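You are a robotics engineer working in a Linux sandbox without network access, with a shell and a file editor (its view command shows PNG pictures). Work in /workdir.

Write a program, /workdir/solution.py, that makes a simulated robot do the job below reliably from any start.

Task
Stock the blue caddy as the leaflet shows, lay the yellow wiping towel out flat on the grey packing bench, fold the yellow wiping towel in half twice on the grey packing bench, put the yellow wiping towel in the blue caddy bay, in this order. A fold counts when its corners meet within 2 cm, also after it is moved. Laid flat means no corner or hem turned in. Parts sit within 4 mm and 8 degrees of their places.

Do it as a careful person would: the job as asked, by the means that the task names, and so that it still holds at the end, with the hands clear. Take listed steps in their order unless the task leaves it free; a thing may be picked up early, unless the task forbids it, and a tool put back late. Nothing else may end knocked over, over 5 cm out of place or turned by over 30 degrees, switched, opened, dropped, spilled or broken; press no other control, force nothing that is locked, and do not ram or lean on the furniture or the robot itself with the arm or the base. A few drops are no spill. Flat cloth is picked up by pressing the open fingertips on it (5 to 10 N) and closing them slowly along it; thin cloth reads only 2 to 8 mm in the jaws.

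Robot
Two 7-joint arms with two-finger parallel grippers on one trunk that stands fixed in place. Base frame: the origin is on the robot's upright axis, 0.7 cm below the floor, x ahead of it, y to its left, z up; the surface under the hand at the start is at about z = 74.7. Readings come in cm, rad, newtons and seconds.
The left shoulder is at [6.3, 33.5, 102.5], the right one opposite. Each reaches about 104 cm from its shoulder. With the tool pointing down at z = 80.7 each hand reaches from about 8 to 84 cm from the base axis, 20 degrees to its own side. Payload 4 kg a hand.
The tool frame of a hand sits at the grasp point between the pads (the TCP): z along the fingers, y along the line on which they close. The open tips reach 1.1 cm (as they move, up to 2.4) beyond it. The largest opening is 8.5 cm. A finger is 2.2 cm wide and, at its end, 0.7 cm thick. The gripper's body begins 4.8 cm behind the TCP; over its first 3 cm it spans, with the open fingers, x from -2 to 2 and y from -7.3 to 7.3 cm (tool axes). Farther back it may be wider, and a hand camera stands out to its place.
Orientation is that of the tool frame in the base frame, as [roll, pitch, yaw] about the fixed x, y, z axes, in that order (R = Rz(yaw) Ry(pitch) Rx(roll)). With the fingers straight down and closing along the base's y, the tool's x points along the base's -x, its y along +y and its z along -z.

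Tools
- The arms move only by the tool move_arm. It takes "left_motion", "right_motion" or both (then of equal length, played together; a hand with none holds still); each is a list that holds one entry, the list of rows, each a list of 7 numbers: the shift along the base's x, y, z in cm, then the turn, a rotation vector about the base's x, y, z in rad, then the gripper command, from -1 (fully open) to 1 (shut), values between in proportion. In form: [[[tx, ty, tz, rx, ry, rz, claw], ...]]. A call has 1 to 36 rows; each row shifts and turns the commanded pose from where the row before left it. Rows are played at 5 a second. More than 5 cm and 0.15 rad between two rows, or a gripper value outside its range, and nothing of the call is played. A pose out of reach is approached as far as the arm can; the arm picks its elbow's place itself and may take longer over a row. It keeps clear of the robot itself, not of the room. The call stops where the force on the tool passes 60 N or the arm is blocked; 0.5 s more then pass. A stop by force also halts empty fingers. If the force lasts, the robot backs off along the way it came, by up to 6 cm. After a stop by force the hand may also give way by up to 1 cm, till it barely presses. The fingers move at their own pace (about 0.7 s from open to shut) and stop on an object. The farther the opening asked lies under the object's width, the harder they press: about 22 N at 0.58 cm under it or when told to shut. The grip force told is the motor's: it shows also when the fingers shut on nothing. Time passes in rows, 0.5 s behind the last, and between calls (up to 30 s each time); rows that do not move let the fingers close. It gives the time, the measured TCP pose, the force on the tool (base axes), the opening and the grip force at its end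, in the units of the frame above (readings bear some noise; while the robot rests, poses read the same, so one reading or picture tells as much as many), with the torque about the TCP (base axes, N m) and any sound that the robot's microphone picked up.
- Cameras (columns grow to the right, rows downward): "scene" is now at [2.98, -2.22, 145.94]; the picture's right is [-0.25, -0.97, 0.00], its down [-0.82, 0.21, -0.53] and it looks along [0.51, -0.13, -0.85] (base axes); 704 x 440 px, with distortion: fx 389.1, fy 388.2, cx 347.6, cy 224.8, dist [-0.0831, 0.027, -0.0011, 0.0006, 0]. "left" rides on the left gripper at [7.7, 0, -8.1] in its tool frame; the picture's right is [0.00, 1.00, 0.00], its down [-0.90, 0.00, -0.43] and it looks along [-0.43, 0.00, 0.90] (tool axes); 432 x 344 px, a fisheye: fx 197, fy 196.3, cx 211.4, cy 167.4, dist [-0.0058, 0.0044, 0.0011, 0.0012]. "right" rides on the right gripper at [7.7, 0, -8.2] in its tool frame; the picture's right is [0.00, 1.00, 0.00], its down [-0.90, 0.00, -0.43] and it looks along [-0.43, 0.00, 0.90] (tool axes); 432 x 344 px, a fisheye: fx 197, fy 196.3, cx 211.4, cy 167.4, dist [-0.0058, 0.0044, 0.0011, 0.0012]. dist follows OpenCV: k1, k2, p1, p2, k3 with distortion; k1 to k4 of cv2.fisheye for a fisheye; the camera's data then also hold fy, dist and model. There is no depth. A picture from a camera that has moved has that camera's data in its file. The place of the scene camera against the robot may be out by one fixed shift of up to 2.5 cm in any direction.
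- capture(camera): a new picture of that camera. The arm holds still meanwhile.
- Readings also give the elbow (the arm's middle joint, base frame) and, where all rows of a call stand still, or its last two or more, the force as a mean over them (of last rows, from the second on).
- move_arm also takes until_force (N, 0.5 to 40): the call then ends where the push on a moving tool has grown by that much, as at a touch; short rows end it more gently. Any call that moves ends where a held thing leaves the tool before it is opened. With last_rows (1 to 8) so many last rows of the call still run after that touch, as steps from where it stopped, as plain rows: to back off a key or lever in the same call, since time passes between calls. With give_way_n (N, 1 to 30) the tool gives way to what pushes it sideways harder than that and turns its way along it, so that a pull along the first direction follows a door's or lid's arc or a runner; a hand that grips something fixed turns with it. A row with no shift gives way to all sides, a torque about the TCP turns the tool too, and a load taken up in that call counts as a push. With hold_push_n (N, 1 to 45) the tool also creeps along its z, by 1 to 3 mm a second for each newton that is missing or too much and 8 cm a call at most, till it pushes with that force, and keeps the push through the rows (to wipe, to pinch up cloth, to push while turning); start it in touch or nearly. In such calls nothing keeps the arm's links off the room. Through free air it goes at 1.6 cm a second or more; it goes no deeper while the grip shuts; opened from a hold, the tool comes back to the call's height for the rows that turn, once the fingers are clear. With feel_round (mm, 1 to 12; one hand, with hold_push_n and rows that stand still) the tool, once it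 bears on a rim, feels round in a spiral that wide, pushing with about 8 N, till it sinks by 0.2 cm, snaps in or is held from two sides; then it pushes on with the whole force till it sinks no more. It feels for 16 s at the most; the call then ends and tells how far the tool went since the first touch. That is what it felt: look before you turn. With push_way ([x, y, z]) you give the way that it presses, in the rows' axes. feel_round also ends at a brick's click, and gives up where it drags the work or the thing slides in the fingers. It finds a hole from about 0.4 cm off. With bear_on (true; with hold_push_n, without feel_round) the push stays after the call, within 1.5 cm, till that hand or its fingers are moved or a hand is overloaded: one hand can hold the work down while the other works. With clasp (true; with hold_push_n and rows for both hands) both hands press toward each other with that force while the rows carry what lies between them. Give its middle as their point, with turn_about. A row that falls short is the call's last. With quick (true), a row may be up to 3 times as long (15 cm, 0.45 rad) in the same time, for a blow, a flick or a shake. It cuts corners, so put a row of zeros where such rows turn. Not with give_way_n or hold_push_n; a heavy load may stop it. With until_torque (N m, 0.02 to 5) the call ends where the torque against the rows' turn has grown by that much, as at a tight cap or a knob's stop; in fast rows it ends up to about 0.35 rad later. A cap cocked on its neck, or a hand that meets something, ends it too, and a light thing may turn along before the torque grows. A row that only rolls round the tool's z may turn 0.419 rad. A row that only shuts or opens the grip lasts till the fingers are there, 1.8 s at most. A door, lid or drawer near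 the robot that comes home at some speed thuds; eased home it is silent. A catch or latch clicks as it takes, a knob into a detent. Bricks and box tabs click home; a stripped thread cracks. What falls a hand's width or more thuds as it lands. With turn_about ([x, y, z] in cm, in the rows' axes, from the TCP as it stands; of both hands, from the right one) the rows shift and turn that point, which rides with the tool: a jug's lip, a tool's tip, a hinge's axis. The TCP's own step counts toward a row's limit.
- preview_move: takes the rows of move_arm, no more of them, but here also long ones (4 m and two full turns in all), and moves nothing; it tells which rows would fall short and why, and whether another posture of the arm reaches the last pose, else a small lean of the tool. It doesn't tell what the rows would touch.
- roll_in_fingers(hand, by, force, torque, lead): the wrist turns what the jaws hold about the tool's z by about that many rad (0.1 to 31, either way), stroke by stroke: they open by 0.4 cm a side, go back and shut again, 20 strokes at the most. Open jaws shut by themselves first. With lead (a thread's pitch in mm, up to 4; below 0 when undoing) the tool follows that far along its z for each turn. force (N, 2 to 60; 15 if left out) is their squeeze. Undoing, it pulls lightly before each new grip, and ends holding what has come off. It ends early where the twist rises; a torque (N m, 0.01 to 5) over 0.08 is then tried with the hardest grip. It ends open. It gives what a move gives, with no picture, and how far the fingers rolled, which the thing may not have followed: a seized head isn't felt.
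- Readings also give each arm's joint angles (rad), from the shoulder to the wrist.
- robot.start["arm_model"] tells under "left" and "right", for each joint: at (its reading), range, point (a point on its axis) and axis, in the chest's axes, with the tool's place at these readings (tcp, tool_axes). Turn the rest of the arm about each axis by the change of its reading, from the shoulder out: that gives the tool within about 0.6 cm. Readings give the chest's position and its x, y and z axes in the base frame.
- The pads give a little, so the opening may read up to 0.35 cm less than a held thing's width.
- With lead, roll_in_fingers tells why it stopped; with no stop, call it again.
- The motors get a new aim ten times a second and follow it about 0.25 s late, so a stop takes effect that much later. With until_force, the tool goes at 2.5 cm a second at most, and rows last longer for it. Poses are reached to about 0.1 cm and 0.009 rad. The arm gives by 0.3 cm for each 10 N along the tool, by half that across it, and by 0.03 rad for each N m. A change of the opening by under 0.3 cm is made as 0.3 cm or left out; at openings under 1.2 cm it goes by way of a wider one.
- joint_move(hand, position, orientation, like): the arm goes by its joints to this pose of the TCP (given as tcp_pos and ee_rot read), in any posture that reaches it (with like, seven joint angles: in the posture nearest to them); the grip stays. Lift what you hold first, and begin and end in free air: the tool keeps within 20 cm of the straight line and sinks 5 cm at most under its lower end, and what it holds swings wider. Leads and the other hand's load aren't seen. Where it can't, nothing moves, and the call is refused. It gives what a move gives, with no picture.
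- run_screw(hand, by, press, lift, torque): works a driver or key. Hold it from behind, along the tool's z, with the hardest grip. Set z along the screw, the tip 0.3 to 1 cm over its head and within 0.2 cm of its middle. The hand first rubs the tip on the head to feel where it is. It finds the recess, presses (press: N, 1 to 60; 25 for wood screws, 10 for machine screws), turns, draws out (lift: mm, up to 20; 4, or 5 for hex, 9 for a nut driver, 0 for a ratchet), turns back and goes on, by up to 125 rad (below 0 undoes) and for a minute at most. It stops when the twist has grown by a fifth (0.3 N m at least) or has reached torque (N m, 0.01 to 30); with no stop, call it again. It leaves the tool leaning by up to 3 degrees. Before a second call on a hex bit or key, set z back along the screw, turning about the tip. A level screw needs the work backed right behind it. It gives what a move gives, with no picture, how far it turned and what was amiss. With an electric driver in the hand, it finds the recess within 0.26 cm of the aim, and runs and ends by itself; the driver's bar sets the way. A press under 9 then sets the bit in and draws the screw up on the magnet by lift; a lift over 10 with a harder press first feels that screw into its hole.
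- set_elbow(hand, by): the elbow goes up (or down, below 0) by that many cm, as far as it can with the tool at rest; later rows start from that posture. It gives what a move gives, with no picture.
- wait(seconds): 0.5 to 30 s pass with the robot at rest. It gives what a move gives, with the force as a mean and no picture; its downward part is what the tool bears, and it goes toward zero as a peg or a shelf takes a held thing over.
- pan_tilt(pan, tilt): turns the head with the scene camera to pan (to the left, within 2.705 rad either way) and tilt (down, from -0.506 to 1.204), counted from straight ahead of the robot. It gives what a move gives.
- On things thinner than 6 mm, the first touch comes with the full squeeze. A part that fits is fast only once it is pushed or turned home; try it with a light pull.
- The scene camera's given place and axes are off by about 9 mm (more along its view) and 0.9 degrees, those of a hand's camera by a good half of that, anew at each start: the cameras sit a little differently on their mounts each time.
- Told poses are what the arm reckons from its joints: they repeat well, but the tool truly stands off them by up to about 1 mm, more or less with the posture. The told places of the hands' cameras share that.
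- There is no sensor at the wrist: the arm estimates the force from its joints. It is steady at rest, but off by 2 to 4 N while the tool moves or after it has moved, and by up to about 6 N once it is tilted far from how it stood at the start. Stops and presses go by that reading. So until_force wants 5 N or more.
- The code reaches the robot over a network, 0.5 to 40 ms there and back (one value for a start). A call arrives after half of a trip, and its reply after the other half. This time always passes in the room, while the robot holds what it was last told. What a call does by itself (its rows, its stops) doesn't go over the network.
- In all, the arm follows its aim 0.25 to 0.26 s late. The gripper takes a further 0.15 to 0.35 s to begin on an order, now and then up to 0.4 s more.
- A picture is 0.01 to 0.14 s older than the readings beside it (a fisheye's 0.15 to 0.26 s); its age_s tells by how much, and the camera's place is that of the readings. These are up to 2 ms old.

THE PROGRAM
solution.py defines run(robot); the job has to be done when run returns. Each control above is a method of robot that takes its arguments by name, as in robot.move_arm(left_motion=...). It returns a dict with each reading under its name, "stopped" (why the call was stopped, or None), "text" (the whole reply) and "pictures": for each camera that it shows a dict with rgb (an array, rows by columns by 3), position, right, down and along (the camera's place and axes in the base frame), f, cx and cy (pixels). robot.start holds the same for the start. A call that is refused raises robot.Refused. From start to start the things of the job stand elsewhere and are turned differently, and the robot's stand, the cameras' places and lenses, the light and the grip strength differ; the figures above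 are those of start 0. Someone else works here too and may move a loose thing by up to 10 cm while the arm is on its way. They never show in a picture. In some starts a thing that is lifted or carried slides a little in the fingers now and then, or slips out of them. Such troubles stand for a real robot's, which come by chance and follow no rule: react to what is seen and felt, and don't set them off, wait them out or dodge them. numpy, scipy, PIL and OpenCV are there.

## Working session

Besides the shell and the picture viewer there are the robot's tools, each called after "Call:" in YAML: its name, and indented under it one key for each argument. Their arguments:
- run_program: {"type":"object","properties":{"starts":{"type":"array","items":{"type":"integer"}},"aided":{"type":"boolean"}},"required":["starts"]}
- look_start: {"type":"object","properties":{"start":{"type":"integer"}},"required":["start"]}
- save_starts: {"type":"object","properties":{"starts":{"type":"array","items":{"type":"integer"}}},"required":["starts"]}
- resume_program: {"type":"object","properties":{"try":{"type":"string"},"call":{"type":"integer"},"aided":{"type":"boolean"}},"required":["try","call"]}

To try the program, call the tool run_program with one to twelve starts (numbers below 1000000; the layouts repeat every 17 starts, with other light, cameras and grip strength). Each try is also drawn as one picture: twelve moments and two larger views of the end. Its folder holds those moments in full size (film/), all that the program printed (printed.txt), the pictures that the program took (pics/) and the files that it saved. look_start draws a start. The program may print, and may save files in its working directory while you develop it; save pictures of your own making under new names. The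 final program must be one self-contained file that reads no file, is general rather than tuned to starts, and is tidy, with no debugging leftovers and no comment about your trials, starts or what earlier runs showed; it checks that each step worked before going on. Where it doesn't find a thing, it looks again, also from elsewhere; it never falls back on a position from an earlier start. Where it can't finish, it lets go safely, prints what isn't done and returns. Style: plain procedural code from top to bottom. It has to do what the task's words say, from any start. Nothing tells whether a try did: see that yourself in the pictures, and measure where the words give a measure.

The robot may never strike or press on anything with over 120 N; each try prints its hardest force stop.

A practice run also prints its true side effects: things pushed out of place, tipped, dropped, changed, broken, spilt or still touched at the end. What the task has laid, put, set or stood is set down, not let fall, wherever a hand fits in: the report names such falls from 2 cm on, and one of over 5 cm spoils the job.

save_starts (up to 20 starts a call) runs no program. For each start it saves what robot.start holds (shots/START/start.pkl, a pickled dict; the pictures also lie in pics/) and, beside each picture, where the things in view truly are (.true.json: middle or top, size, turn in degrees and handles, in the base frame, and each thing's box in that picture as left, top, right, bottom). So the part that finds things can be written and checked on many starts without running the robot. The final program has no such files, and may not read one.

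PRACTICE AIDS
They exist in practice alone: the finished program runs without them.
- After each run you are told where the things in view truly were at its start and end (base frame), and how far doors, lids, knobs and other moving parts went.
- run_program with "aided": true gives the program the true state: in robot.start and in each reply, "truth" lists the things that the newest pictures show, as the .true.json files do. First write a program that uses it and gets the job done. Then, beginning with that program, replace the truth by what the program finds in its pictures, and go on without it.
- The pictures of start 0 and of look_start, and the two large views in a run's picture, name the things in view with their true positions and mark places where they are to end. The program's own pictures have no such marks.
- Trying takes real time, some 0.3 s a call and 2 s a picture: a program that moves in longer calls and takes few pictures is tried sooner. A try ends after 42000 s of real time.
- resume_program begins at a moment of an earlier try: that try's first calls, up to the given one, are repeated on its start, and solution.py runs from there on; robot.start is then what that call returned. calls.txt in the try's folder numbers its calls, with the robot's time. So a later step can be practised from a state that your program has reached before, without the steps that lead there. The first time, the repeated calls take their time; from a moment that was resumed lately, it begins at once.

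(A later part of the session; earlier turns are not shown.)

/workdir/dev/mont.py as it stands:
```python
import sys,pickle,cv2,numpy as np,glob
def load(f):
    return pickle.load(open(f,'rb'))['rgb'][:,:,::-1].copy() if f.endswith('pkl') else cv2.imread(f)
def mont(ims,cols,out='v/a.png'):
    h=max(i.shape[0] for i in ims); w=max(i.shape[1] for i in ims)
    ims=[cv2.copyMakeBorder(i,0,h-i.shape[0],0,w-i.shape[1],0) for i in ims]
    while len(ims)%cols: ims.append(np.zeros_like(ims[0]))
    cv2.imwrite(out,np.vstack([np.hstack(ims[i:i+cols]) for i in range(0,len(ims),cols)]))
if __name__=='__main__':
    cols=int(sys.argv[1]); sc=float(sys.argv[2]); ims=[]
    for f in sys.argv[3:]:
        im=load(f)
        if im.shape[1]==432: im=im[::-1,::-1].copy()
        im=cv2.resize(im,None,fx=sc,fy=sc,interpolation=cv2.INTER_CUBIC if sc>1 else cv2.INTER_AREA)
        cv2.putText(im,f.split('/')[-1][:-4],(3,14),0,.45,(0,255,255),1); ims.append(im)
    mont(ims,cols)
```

```bash
cd /workdir && cat src/p3_cam.py src/p4_room.py
```

```text
# ----------------------------------------------------------------- cameras

def make_view(camera, picture):
    """A picture with its colours scaled to the grey of the room, and its lens."""
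    rgb = picture["rgb"].astype(np.float32) + 4.0
    view = {key: picture[key] for key in ("f", "fy", "cx", "cy")}
    view.update(camera=camera, dist=[float(k) for k in picture["dist"]],
                told_position=np.array(picture["position"], float),
                told_axes=np.array([picture[key] for key in ("right", "down", "along")], float))
    view["clear"] = unobstructed(view, rgb.shape[:2])
    pixels = cv2.blur(rgb, (5, 5))[view["clear"] > 0][::7]
    grey = np.ones(3)
    for limit in (0.25, 0.15):
        scaled = pixels / grey
        plain = pixels[np.ptp(scaled, axis=1) < limit * scaled.max(1)]
        if len(plain) > 50:
            grey = np.median(plain[plain[:, 1] >= np.percentile(plain[:, 1], 40)], 0)
    view["rgb"] = rgb / grey.astype(np.float32)
    return view


def look(camera):
    return make_view(camera, S["robot"].capture(camera=camera)["pictures"][camera])


def camera_pose(view):
    """Place and axes (rows) in the bench frame, corrected for the camera's mount."""
    mount = S["mount"][view["camera"]]
    position = view["told_position"] + mount[:3] @ view["told_axes"]
    return to_bench(position), turn(mount[3:]) @ view["told_axes"] @ S["axes"]


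def project(view, points):
    position, axes = camera_pose(view)
    points = np.asarray(points)
    kind = np.float32 if points.dtype == np.float32 else float
    c = (points - position.astype(kind)) @ axes.T.astype(kind)
    x, y, z = c[..., 0], c[..., 1], c[..., 2]
    k = view["dist"]
    if view["camera"] == "scene":
        z = np.maximum(z, 1.0)
        x, y = x / z, y / z
        r2 = x * x + y * y
        scale = 1 + r2 * (k[0] + r2 * (k[1] + r2 * k[4]))
        x, y = (x * scale + 2 * k[2] * x * y + k[3] * (r2 + 2 * x * x),
                y * scale + 2 * k[3] * x * y + k[2] * (r2 + 2 * y * y))
    else:
        r = np.sqrt(x * x + y * y) + 1e-6
        t = np.arctan2(r, z)
        t2 = t * t
        scale = t * (1 + t2 * (k[0] + t2 * (k[1] + t2 * (k[2] + t2 * k[3])))) / r
        x, y = x * scale, y * scale
    return np.stack([view["cx"] + view["f"] * x, view["cy"] + view["fy"] * y], -1)


def sample(image, pixels):
    """Bilinear values of an image at an array of pixel positions; 0 outside it."""
    flat = pixels.reshape(-1, 2).astype(np.float32)
    padded = np.zeros((len(flat) // 1024 * 1024 + 1024, 2), np.float32)
    padded[:len(flat)] = np.clip(flat, -9, 9999)
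    values = cv2.remap(image, padded.reshape(-1, 1024, 2), None, cv2.INTER_LINEAR)
    values = values.reshape((-1,) + image.shape[2:])[:len(flat)]
    return values.reshape(pixels.shape[:-1] + image.shape[2:])


def unobstructed(view, shape):
    """1 where the picture shows neither the lens's rim nor one of the hands or arms."""
    clear = np.zeros(shape, np.uint8)
    clear[3:-3, 3:-3] = 1
    if view["camera"] != "scene":
        rows, columns = np.indices(shape)
        clear[np.hypot(columns - view["cx"], rows - view["cy"]) > 207] = 0
    position, axes = camera_pose(view)
    for hand in HANDS:
        p, R = pose(hand)
        blocks = hand_blocks(opening(hand))
        for block in blocks[:FINGER_BLOCKS] if hand == view["camera"] else blocks:
            corners = p + block @ R.T
            if np.min(unit(corners - position) @ axes[2]) > -0.3:
                pixels = project(view, (corners[:, None] + corners[None]).reshape(-1, 3) / 2)
                cv2.fillConvexPoly(clear, cv2.convexHull(np.clip(pixels, -3000, 3000).astype(np.int32)), 0)
        joints = arm_frames(hand, joint_angles(hand))[2]
        for middle in np.linspace(joints[:-1], joints[1:], 8).reshape(-1, 3) if view["camera"] == "scene" else ():
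            if unit(middle - position) @ axes[2] > 0.4:
                outline = middle + ARM_RADIUS * circle(12) @ np.linalg.svd([middle - position])[2][1:]
                cv2.fillConvexPoly(clear, np.clip(project(view, outline), -3000, 3000).astype(np.int32), 0)
    return cv2.erode(clear, np.ones((7, 7), np.uint8)).astype(np.float32)


def in_sight(view, pixels):
    return sample(view["clear"], pixels) > 0.9


def project_edges(view, points, tangents):
    """Pixels of points on edges, and the unit normals of the edges in the picture."""
    pixels = project(view, points)
    along = unit(project(view, points + 0.05 * tangents) - pixels)
    return pixels, np.stack([along[..., 1], -along[..., 0]], -1)


def edge_offsets(view, pixels, normals, reach):
    """How far along each normal the nearest strong edge lies, and its strength."""
    steps = np.arange(-reach - 1.5, reach + 1.6, 0.5)
    line = pixels[:, None] + steps[:, None] * normals[:, None]
    side = normals[:, None, ::-1] * [1, -1]
    profile = np.sqrt(sum(sample(view["rgb"], line + k * side) for k in (-1, 0, 1)) / 3)
    slope = length(profile[:, 4:] - profile[:, :-4])
    steps = steps[2:-2]
    peak = (slope[:, 1:-1] >= slope[:, :-2]) & (slope[:, 1:-1] > slope[:, 2:])
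    merit = peak * np.sqrt(slope[:, 1:-1]) * np.exp(-0.5 * (steps[1:-1] / reach) ** 2)
    rows, best = np.arange(len(pixels)), merit.argmax(1) + 1
    before, at, after = slope[rows, best - 1], slope[rows, best], slope[rows, best + 1]
    shift = np.clip((before - after) / (2 * (before - 2 * at + after) - 1e-9), -0.5, 0.5)
    return steps[best] + 0.5 * shift, at * peak[rows, best - 1]


def fit_edges(views, edges, spread, reaches):
    """Fit parameters, starting from zero, so that a model's edges lie on the pictures'.

    edges(parameters, view) gives pixels, normals and which of them can be seen;
    spread is how far each parameter is expected to be from zero.  Returns the
    parameters, their standard errors and the share of edge points that matched.
    """
    spread = np.asarray(spread, float)
    x = np.zeros(len(spread))
    for reach in reaches:
        slopes, offsets, strengths = [], [], []
        for view in views:
            pixels, normals, seen = edges(x * spread, view)
            seen = seen & in_sight(view, pixels)
            moved = [edges((x + 0.01 * e) * spread, view)[0] for e in np.eye(len(x))]
            slopes.append(np.sum((np.array(moved) - pixels) * normals, -1).T[seen] / 0.01)
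            offset, strength = edge_offsets(view, pixels[seen], normals[seen], reach)
            offsets.append(offset)
            strengths.append(np.clip(strength / 0.08, 0, 1) ** 2)
        slope, offset, strength = np.vstack(slopes), np.hstack(offsets), np.hstack(strengths)
        step = np.zeros(len(x))
        for scale in reach * vec(1.0, 0.6, 0.4, 0.25, 0.2):
            weight = strength / (1 + ((offset - slope @ step) / scale) ** 2) ** 2
            information = slope.T @ (weight[:, None] * slope) + np.eye(len(x))
            step = np.linalg.solve(information, slope.T @ (weight * offset) - x)
        x += step
    matched = np.sum((np.abs(offset - slope @ step) < 0.7) & (strength > 0.1)) / (len(offset) + 5)
    return x * spread, np.sqrt(np.diag(np.linalg.inv(information))) * spread, matched


def colour_map(view, colour):
    """How well each pixel has a colour, from 0 to 1."""
    if colour not in view:
        red, red_spread, green, green_spread, darkest, brightest = COLOURS[colour]
        rgb = cv2.GaussianBlur(view["rgb"], (0, 0), 0.9)
        share, bright = rgb / rgb.sum(-1, keepdims=True), rgb.max(-1)
        off = ((share[..., 0] - red) / red_spread) ** 2 + ((share[..., 1] - green) / green_spread) ** 2
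        off += ((bright - np.clip(bright, darkest, brightest)) / 0.08) ** 2
        view[colour] = 1 / (1 + (off / 2) ** 3)
    return view[colour]


def edge_map(view):
    """Per pixel, the direction of the edge there (as a doubled angle), long where it is distinct."""
    if "edges" not in view:
        smooth = cv2.GaussianBlur(np.sqrt(view["rgb"]), (0, 0), 0.9)
        dy, dx = np.gradient(smooth, axis=(0, 1))
        tensor = np.stack([dx * dx - dy * dy, 2 * dx * dy, dx * dx + dy * dy], -1).sum(2)
        tensor = cv2.GaussianBlur(tensor, (0, 0), 0.9)
        floor = 4 * np.median(tensor[..., 2][view["clear"] > 0]) + 1e-4
        view["edges"] = (tensor[..., :2] / (tensor[..., 2:] + floor)).astype(np.float32)
    return view["edges"]


def edge_strength(view, pixels, normals):
    """How clearly an edge with the given normal runs through each pixel, from -1 to 1."""
    edge, nx, ny = sample(edge_map(view), pixels), normals[..., 0], normals[..., 1]
    return edge[..., 0] * (nx * nx - ny * ny) + edge[..., 1] * 2 * nx * ny


def colour_at(views, points, colour):
    """How well the views agree that points have a colour, and how many of them see each."""
    total = count = 0
    for view in views:
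        pixels = project(view, points.astype(np.float32))
        seen = in_sight(view, pixels)
        total, count = total + seen * sample(colour_map(view, colour), pixels), count + seen
    return (total / np.maximum(count, 1)).astype(np.float32), count


# ---------------------------------------------------------------- the room

LEAFLET_HEIGHT, WALL_GAP = 28.0, 1.0


def own_axes(points, place):
    """Points in the axes of something flat that lies at (x, y, yaw)."""
    return (points - vec(place[0], place[1], 0)) @ yawed(place[2])


def on_caddy(points, place=None):
    place = S["caddy"] if place is None else place
    return np.asarray(points, float) @ yawed(place[2]).T + vec(place[0], place[1], 0)


def seat(name):
    return on_caddy([*HOLES[name][:2], CADDY_FLOOR])


def beyond(*excesses):
    """Distance from a solid, given by how much points exceed it along perpendicular ways."""
    return np.sqrt(sum(np.maximum(e, 0) ** 2 for e in excesses)) + np.minimum(np.maximum.reduce(excesses), 0)


def part_distance(points, name, foot, axis):
    z, r = part_shape(name)[:2]
    along = (points - foot) @ axis
    out = np.sqrt(np.maximum(np.sum((points - foot) ** 2, -1) - along ** 2, 0))
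    wide = np.flatnonzero(r > 0.75 * r.max())
    low, high = max(wide[0] - 1, 0), min(wide[-1] + 1, len(z) - 1)
    belly = beyond(out - r.max(), z[low] - along, along - (z[high] + z[wide[-1]]) / 2)
    return np.minimum(belly, beyond(out - r[1:-1].min(), -along, along - z[-1]))


def loose_distance(points, without=None):
    """Distance of points from the caddy, the stand and the parts."""
    x, y, z = np.moveaxis(own_axes(points, S["caddy"]), -1, 0)
    outline = beyond(np.abs(x) - CADDY_HALF[0], np.abs(y) - CADDY_HALF[1])
    nearest = np.minimum(beyond(np.abs(outline + 0.25) - 0.25, z - CADDY_RIM),
                         beyond(np.maximum(outline, INSERT_FRONT - x), z - INSERT_TOP))
    if S["stand"] is not None:
        x, y, z = np.moveaxis(own_axes(points, S["stand"]), -1, 0)
        nearest = np.minimum(nearest, beyond(np.abs(x) - STAND_HALF[0], np.abs(y) - STAND_HALF[1], z - STAND_TOP))
    for name, (foot, axis) in S["parts"].items():
        if name != without:
            nearest = np.minimum(nearest, part_distance(points, name, foot, axis))
    return nearest


def room_distance(points, without=None):
    """Distance of points from everything known but the towel; large ones are cut off."""
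    x, y, z = np.moveaxis(points, -1, 0)
    nearest = np.minimum.reduce([beyond(z, S["front"] - x), S["wall"] - y, beyond(S["back"] - x, z - LEAFLET_HEIGHT)]
                                + [length(points - middle) - radius for middle, radius in S["heaps"]])
    low = z < TALLEST + 7
    nearest[low] = np.minimum(nearest[low], loose_distance(points[low], without))
    return nearest


def unhidden(view, points, without=None, first=0.5):
    """Whether nothing known stands between the camera and each point."""
    rays = unit(camera_pose(view)[0] - points)
    return loose_distance(points[:, None] + rays[:, None] * np.arange(first, 20, 0.5)[:, None], without).min(1) > 0.1


def match_plan(views, middle, half, height, cell, yaws, plan):
    """Where a flat pattern lies within half of middle: (x, y, yaw) and a score up to 1.

    plan(x, y) gives, for each colour, weights over the pattern's own axes.
    """
    steps = np.arange(-half - 22, half + 22.01, cell)
    ground = grid(middle[0] + steps, middle[1] + steps, [height])[:, :, 0]
    patch = np.arange(-22, 22.01, cell)
    patch = grid(patch, patch, [0])[:, :, 0]
    maps = {}
    for colour in plan(patch[..., 0], patch[..., 1]):
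        agreed, count = colour_at(views, ground, colour)
        maps[colour] = ((2 * agreed - 1) * (count > 0)).astype(np.float32)
    best = None, -np.inf
    for yaw in yaws:
        local = own_axes(patch, (0, 0, yaw))
        weights = plan(local[..., 0], local[..., 1])
        score = sum(cv2.matchTemplate(maps[c], w.astype(np.float32), cv2.TM_CCORR) for c, w in weights.items())
        score /= sum(np.abs(w).sum() for w in weights.values())
        i, j = np.unravel_index(score.argmax(), score.shape)
        if score[i, j] > best[1]:
            best = vec(middle[0] - half + i * cell, middle[1] - half + j * cell, yaw), score[i, j]
    return best


def caddy_plan(x, y):
    outline = np.maximum(np.abs(x) - CADDY_HALF[0], np.abs(y) - CADDY_HALF[1])
    insert, around = (outline < -0.5) & (x > INSERT_FRONT), (outline > 0.5) & (outline < 3)
    for hole_x, hole_y, radius in HOLES.values():
        insert &= np.hypot(x - hole_x, y - hole_y) > radius + 0.2
    blue = (outline < 0) & ~insert
    return {"blue": blue * np.where(x > INSERT_FRONT, 3.0, 1.0) - 2.0 * around - 2.0 * insert,
            "insert": 1.0 * insert - 1.0 * (around & (x > INSERT_FRONT))}


def stand_plan(x, y):
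    outline = np.maximum(np.abs(x) - STAND_HALF[0], np.abs(y) - STAND_HALF[1])
    return {"wood": 1.0 * (outline < 0) - 1.0 * ((outline > 0) & (outline < 2))}


def caddy_edges(view, place, cache):
    """The caddy's holes and rim in a picture."""
    a = np.arange(20) * np.pi / 10
    t = np.linspace(-0.92, 0.92, 16)
    points = [np.c_[x + r * np.cos(a), y + r * np.sin(a), INSERT_TOP + 0 * a] for x, y, r in HOLES.values()]
    tangents = [np.c_[-np.sin(a), np.cos(a), 0 * a]] * len(HOLES)
    lines = [(0, INSERT_FRONT, INSERT_TOP)] + [(k, s * CADDY_HALF[k], CADDY_RIM) for k in (0, 1) for s in (-1, 1)]
    for k, at, height in lines:
        points.append(np.eye(3)[k] * at + np.outer(t * CADDY_HALF[1 - k], np.eye(3)[1 - k]) + UP * height)
        tangents.append(np.tile(np.eye(3)[1 - k], (len(t), 1)))
    points = on_caddy(np.vstack(points), place)
    if id(view) not in cache:
        camera = own_axes(camera_pose(view)[0], place)
        far_sides = [True] + [camera[k] / at < 1 for k, at, _ in lines[1:]]
        distinct = np.r_[[True] * (len(a) * len(HOLES)), np.repeat(far_sides, len(t))]
        cache[id(view)] = distinct & unhidden(view, points + 0.15 * UP)
    return (*project_edges(view, points, np.vstack(tangents) @ yawed(place[2]).T), cache[id(view)])


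def shift_frame(by):
    """Move the bench frame by (x, y, z, yaw)."""
    S["origin"], S["axes"] = to_base(by[:3]), S["axes"] @ yawed(by[3])


def calibrate(views, frame_spread, mount_spread, reaches):
    """Fit the bench frame and one camera's mount to the caddy as the views show it."""
    camera = views[0]["camera"]
    origin, axes, mount, cache = S["origin"], S["axes"], S["mount"][camera], {}

    def edges(x, view):
        S.update(origin=origin, axes=axes)
        shift_frame(x[:4])
        S["mount"][camera] = mount + x[4:]
        return caddy_edges(view, S["caddy"], cache)

    spread = np.r_[frame_spread * vec(1, 1, 1, 0.04), mount_spread * vec(1, 1, 1.6, 0.02, 0.02, 0.02)]
    x, _, matched = fit_edges(views, edges, spread, reaches)
    edges(x, views[0])
    return matched


def park(hand):
    """Put an empty hand where it hides nothing and hinders nothing."""
    rise(hand)
    if hand == "left":
        travel(hand, [(vec(-6, 10, 30), tool_down(150))])
    else:
        travel(hand, [(to_bench([48, -42, S["origin"][2] + 34]), S["axes"].T @ tool_down(170))])


def tour(stops):
    """Left-hand pictures from those of the (x, y, z, yaw, lean) that have room and are within reach."""
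    views = []
    for x, y, z, yaw, lean in stops:
        stop = vec(x, y, z), tool_down(yaw, lean)
        if hand_room([stop]) > 1.0 and best_posture("left", [stop])[1] > 0:
            travel("left", [stop])
            views.append(look("left"))
    return views


def find_caddy():
    """Put the bench frame roughly under the caddy, from the head's camera."""
    pan, tilt = S["reading"]["head pan, tilt"]
    for look_round in (0.0, 0.5, -0.5):
        if look_round:
            command("pan_tilt", pan=pan + look_round, tilt=tilt)
        place, score = match_plan([look("scene")], (50, 10), 55, 2.0, 0.5, np.radians(np.arange(-39, 40, 3)), caddy_plan)
        if score > 0.3:
            shift_frame(vec(place[0], place[1], 0, place[2]))
            return
    raise Trouble("the blue caddy is not to be seen")


def measure_frame():
    """Look at the caddy from several sides; this fixes the bench frame and the left camera's mount."""
    glide({"left": [(vec(-3, 0, 28), pose("left")[1])]})
    for yaw in (180, 165, 195, 150):
        views = tour([(-1, 0, 26, yaw, 0)])
        place, _ = match_plan(views, (0, 0), 15, 2.5, 0.4, np.radians(np.arange(-180, 180, 1.5)), caddy_plan)
        shift_frame(vec(place[0], place[1], 0, place[2]))
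        if calibrate(views, 1.0, 0.3, (6, 4, 3, 2)) > 0.55:
            break
    else:
        raise Trouble("the caddy's holes are not to be seen")
    for stop in ((4, 0, 15, 180, 12), (8, 0, 12, 180, -20), (8, -2, 12, 130, -10), (10, -1, 12, 90, -20),
                 (8, -3, 12, 90, 20), (9, -1, 12, 50, 0)):
        views += tour([stop])
        if calibrate(views, 1.0, 0.3, (6, 4, 3, 2)) < 0.55 or calibrate(views[-1:], 1e-4, 1e-4, (2,)) < 0.5:
            return False
    return calibrate(views, 0.5, 0.5, (2, 1.5)) > 0.55


def aim_head():
    """Turn the head to the caddy and the bench on its right, and fit its camera's place to the caddy."""
    way = to_base(vec(0, -16, 0)) - look("scene")["told_position"]
    command("pan_tilt", pan=float(heading(way)), tilt=float(min(np.arctan2(-way[2], length(way[:2])), 1.2)))
    command("wait", seconds=0.5)
    view = look("scene")
    place, _ = match_plan([view], S["caddy"], 8, 2.5, 0.3, [S["caddy"][2]], caddy_plan)
    S["mount"]["scene"][:3] += view["told_axes"] @ S["axes"] @ ((S["caddy"] - place) * [1, 1, 0])
    return calibrate([view], 1e-4, 1.0, (5, 4, 3, 2, 1.5)) > 0.4


def bench_line(views, axis, places, span):
    """The first of the lines across an axis of the bench top that shows as an edge."""
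    points = grid(places, np.linspace(*span, 40), [0.0])[:, :, 0]
    points = points[..., [axis, 1 - axis, 2]]
    total = count = 0
    for view in views:
        pixels, normals = project_edges(view, points, np.eye(3)[1 - axis])
        seen = in_sight(view, pixels) & unhidden(view, points.reshape(-1, 3)).reshape(pixels.shape[:2])
        total, count = total + (seen * edge_strength(view, pixels, normals)).sum(1), count + seen.sum(1)
    score = total / (count + 20)
    first = np.argmax(score >= 0.7 * score.max())
    return places[first + score[first:first + 8].argmax()]


def measure_bench(views):
    """Find the stand, the bench's front edge, the wall along its left edge and the leaflet's foot."""
    S["stand"], _ = match_plan(views, (5, 15), 25, STAND_TOP, 0.3, np.radians(np.arange(-30, 31, 2)), stand_plan)
    S["wall"] = bench_line(views, 1, S["stand"][1] + STAND_HALF[1] + np.arange(1, 25, 0.1), (-15, 35)) + WALL_GAP
    S["front"] = bench_line(views, 0, -CADDY_HALF[0] - np.arange(2, 11, 0.1), (-25, 25))
    S["back"] = bench_line(views, 0, CADDY_HALF[0] + np.arange(12, 45, 0.1), (-8, 25)) - 0.8


def refit_caddy(views):
    """Bring the caddy's place up to date; returns whether the views show it there."""
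    for reaches in ((3, 2, 1.5), (6, 4, 3, 2, 1.5)):
        place, cache = S["caddy"], {}
        if len(reaches) > 3:
            yaws = place[2] + np.radians(np.arange(-30, 31, 1.5))
            place, _ = match_plan(views, place, 15, 2.5, 0.4, yaws, caddy_plan)
        change, _, matched = fit_edges(views, lambda x, view: caddy_edges(view, place + x, cache),
                                       (0.5, 0.5, 0.02), reaches)
        if matched > 0.5:
            S["caddy"] = place + change
            for name in S["stocked"]:
                S["parts"][name] = seat(name), UP
            return True
    return False
```

```bash
cd /workdir && cat dev/traces.py dev/off.py dev/tv.py; ls runs runs/012*
```

```text
for _n,_a in (('search_part',1),('measure_frame',0),('aim_head',0),('pick_up',1),('insert',1),('is_seated',1),('transfer',1)): _trace(_n,_a)
for _n in ('stock_part','survey'): _trace(_n,1,True)
_rc=refit_caddy
def refit_caddy(v):
    r=_rc(v); log(' = caddy',r,S['caddy']); return r
_mb=measure_bench
def measure_bench(v): _mb(v); log('BENCH',S['wall'],S['front'],S['back'],S['stand'])
_fp=fit_part
def fit_part(*a,**k): _D['fit']=r=_fp(*a,**k); return r
_ch=check_hold
def check_hold(name):
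    hold=S['hold']; r=_ch(name); p,R=pose('left'); t=true_part(name); f=_D['fit']
    log('HOLD',name[:5],r,'dfoot',f[0]-p-R@hold[0],'dax',(f[1]-R@hold[1])[:2],'s',f[2],*(['T',t[0]-p-R@(hold[0]+hold[1]*part_height(name)/2),t[1]] if t else []),'w',opening('left'),'pic',_D['pic']-1); return r
_is=is_seated
def is_seated(name):
    _D['fit']=None; r=_is(name); t=true_part(name); f=_D['fit']
    if f: log('SEAT',name[:5],r,f[0]-seat(name),f[1][:2],f[2],*(['T',t[0]-seat(name)-UP*part_height(name)/2,t[1]] if t else []))
    return r
def mark(): pass
def tw(tag=''):
    t={t['name']:t for t in _D.get('last_truth') or []}.get('yellow wiping towel')
    if t: log('TW',tag,'pic',_D['pic'],' '.join('(%.1f %.1f %.1f)'%tuple(to_bench(q)) for q in t['own_corners']),'open',t['lies_open'],'top',t['top_z']-S['origin'][2])
_carry=carry
def carry(*a,**k):
    _carry(*a,**k)
    if _D.get('film',True): look('scene'); tw('carry')
_st=see_towel
def see_towel(*a): r=_st(*a); tw('see'); return r
for _n in ('mark','unfurl','lay_out','fold','stow'): _trace(_n,0,True)
_trace('plan_pinch',1)
# offline helpers: load the solution's parts and old exploration pictures
import sys,glob,pickle,os,time,json
sys.path[:0]=['/workdir','/workdir/dev']
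exec(compile(''.join(open(f).read() for f in sorted(glob.glob('/workdir/src/p*.py'))),'/workdir/build.py','exec'))
open('/workdir/build.py','w').write(''.join(open(f).read() for f in sorted(glob.glob('/workdir/src/p*.py'))))
from mont import mont
from tab import truth as start_truth
np.set_printoptions(precision=2,suppress=True,linewidth=170)
def true_frame(st):
    c=start_truth(st)['blue call-out caddy']
    S.update(origin=vec(*c['centre'][:2],c['foot_top_z'][0]),axes=yawed(np.radians(c['yaw']+90)),mount={k:np.zeros(6) for k in ('left','right','scene')})
def old_view(f):
    p=pickle.load(open(f,'rb')); r={}
    for h in HANDS:
        r[h+'_tcp_pos']=p['tool'][h][0]; r[h+'_ee_rot']=Rotation.from_matrix(p['tool'][h][1]).as_euler('xyz'); r[h+'_grip_width']=p['width'][h]
    S['reading']=r
    return make_view(p['cam'],p)
def bgr(view,k=1,mask=True):
    im=np.clip(view['rgb'][:,:,::-1]*150,0,255).astype('u1')
    im=cv2.resize(im,None,fx=k,fy=k,interpolation=cv2.INTER_CUBIC)
    if mask: cv2.drawContours(im,cv2.findContours(cv2.resize(view['clear'].astype('u1'),None,fx=k,fy=k,interpolation=0),cv2.RETR_LIST,2)[0],-1,(0,160,0),1)
    return im
def dots(im,px,k=1,c=(255,0,255),r=0):
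    for u in np.reshape(px,(-1,2)):
        if np.abs(u).max()<5000: cv2.circle(im,tuple(np.round((u+.5)*k-.5).astype(int).tolist()),r,c,-1)
NAMES={'hydrometer':'bulb hydrometer','water bottle':'top-up water bottle','grease tub':'terminal grease tub','soda bottle':'soda wash bottle','minus adapter':'minus post adapter','plus adapter':'plus post adapter','fuse tube':'spare fuse tube','brush':'terminal brush'}
def cal_frame(st):
    true_frame(st); y=pickle.load(open('/workdir/dev/cal.pkl','rb'))[st]
    S['origin']=S['origin']+S['axes']@y[:3]; S['axes']=S['axes']@yawed(y[3]); S['mount']['left']=y[4:]
def true_feet(st):
    T=start_truth(st); return {n:to_bench([*T[m]['centre'][:2],T[m]['foot_top_z'][0]]) for n,m in NAMES.items()}
class Fake:
    def __init__(s,st): s.start=pickle.load(open(f'/workdir/shots/{st}/start.pkl','rb'))
    def capture(s,camera): return s.start
def rundir(r): return glob.glob('/workdir/runs/'+r+'*')[0] if not os.path.isdir('/workdir/runs/'+r) else '/workdir/runs/'+r
def load(r,n,state=True):
    cam,p,st,tr=pickle.load(open(rundir(r)+'/v%03d.pkl'%n,'rb')); p['rgb']=cv2.imdecode(p['rgb'],1)
    keep=dict(S); S.update(st); S.setdefault('clouds',{}); v=make_view(cam,p); v['n']=n; v['truth']={t['name']:t for t in tr or []}; v['raw']=p['rgb']
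    if not state: S.update(keep)
    return v
# python3 dev/tv.py RUN cols first last [scale] : scene pictures cropped round the towel
exec(open('/workdir/dev/off.py').read())
r=sys.argv[1]; ims=[]; sc=float(sys.argv[5]) if sys.argv[5:] else 1
for n in range(int(sys.argv[3]),int(sys.argv[4])+1):
    if not os.path.exists(rundir(r)+'/v%03d.pkl'%n): break
    v=load(r,n)
    if v['camera']!='scene': continue
    u,w=project(v,vec(0,-23,9)); k=sc*1.0*389/v['f']
    im=cv2.warpAffine(v['raw'][:,:,::-1],np.array([[k,0,160*sc-k*u],[0,k,125*sc-k*w]]),(int(320*sc),int(250*sc)),flags=cv2.INTER_CUBIC)
    cv2.putText(im,str(n),(3,14),0,.45,(0,255,255),1); ims.append(im)
mont(ims,int(sys.argv[2]))
runs:
002_start14
003_start0
004_start0
005_start0
006_start4
007_start0
007_start1
007_start16
007_start8
008_start13
009_start0
009_start10
009_start14
009_start15
009_start16
009_start5
010_start0
010_start10
010_start14
010_start15
011_start10
011_start11
011_start14
011_start15
011_start3
011_start7
012_start10
012_start16

runs/012_start10:
calls.txt
ck29.pkl
film
film.png
log.txt
pics
printed.txt
solution.py
v001.pkl
v002.pkl
v003.pkl
v004.pkl
v005.pkl
v006.pkl
v007.pkl
v008.pkl
v009.pkl
v010.pkl
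v011.pkl
v012.pkl
v013.pkl
v014.pkl

runs/012_start16:
calls.txt
ck29.pkl
film
film.png
log.txt
pics
printed.txt
solution.py
v001.pkl
v002.pkl
v003.pkl
v004.pkl
v005.pkl
v006.pkl
v007.pkl
v008.pkl
v009.pkl
v010.pkl
v011.pkl
v012.pkl
v013.pkl
v014.pkl
v015.pkl
```

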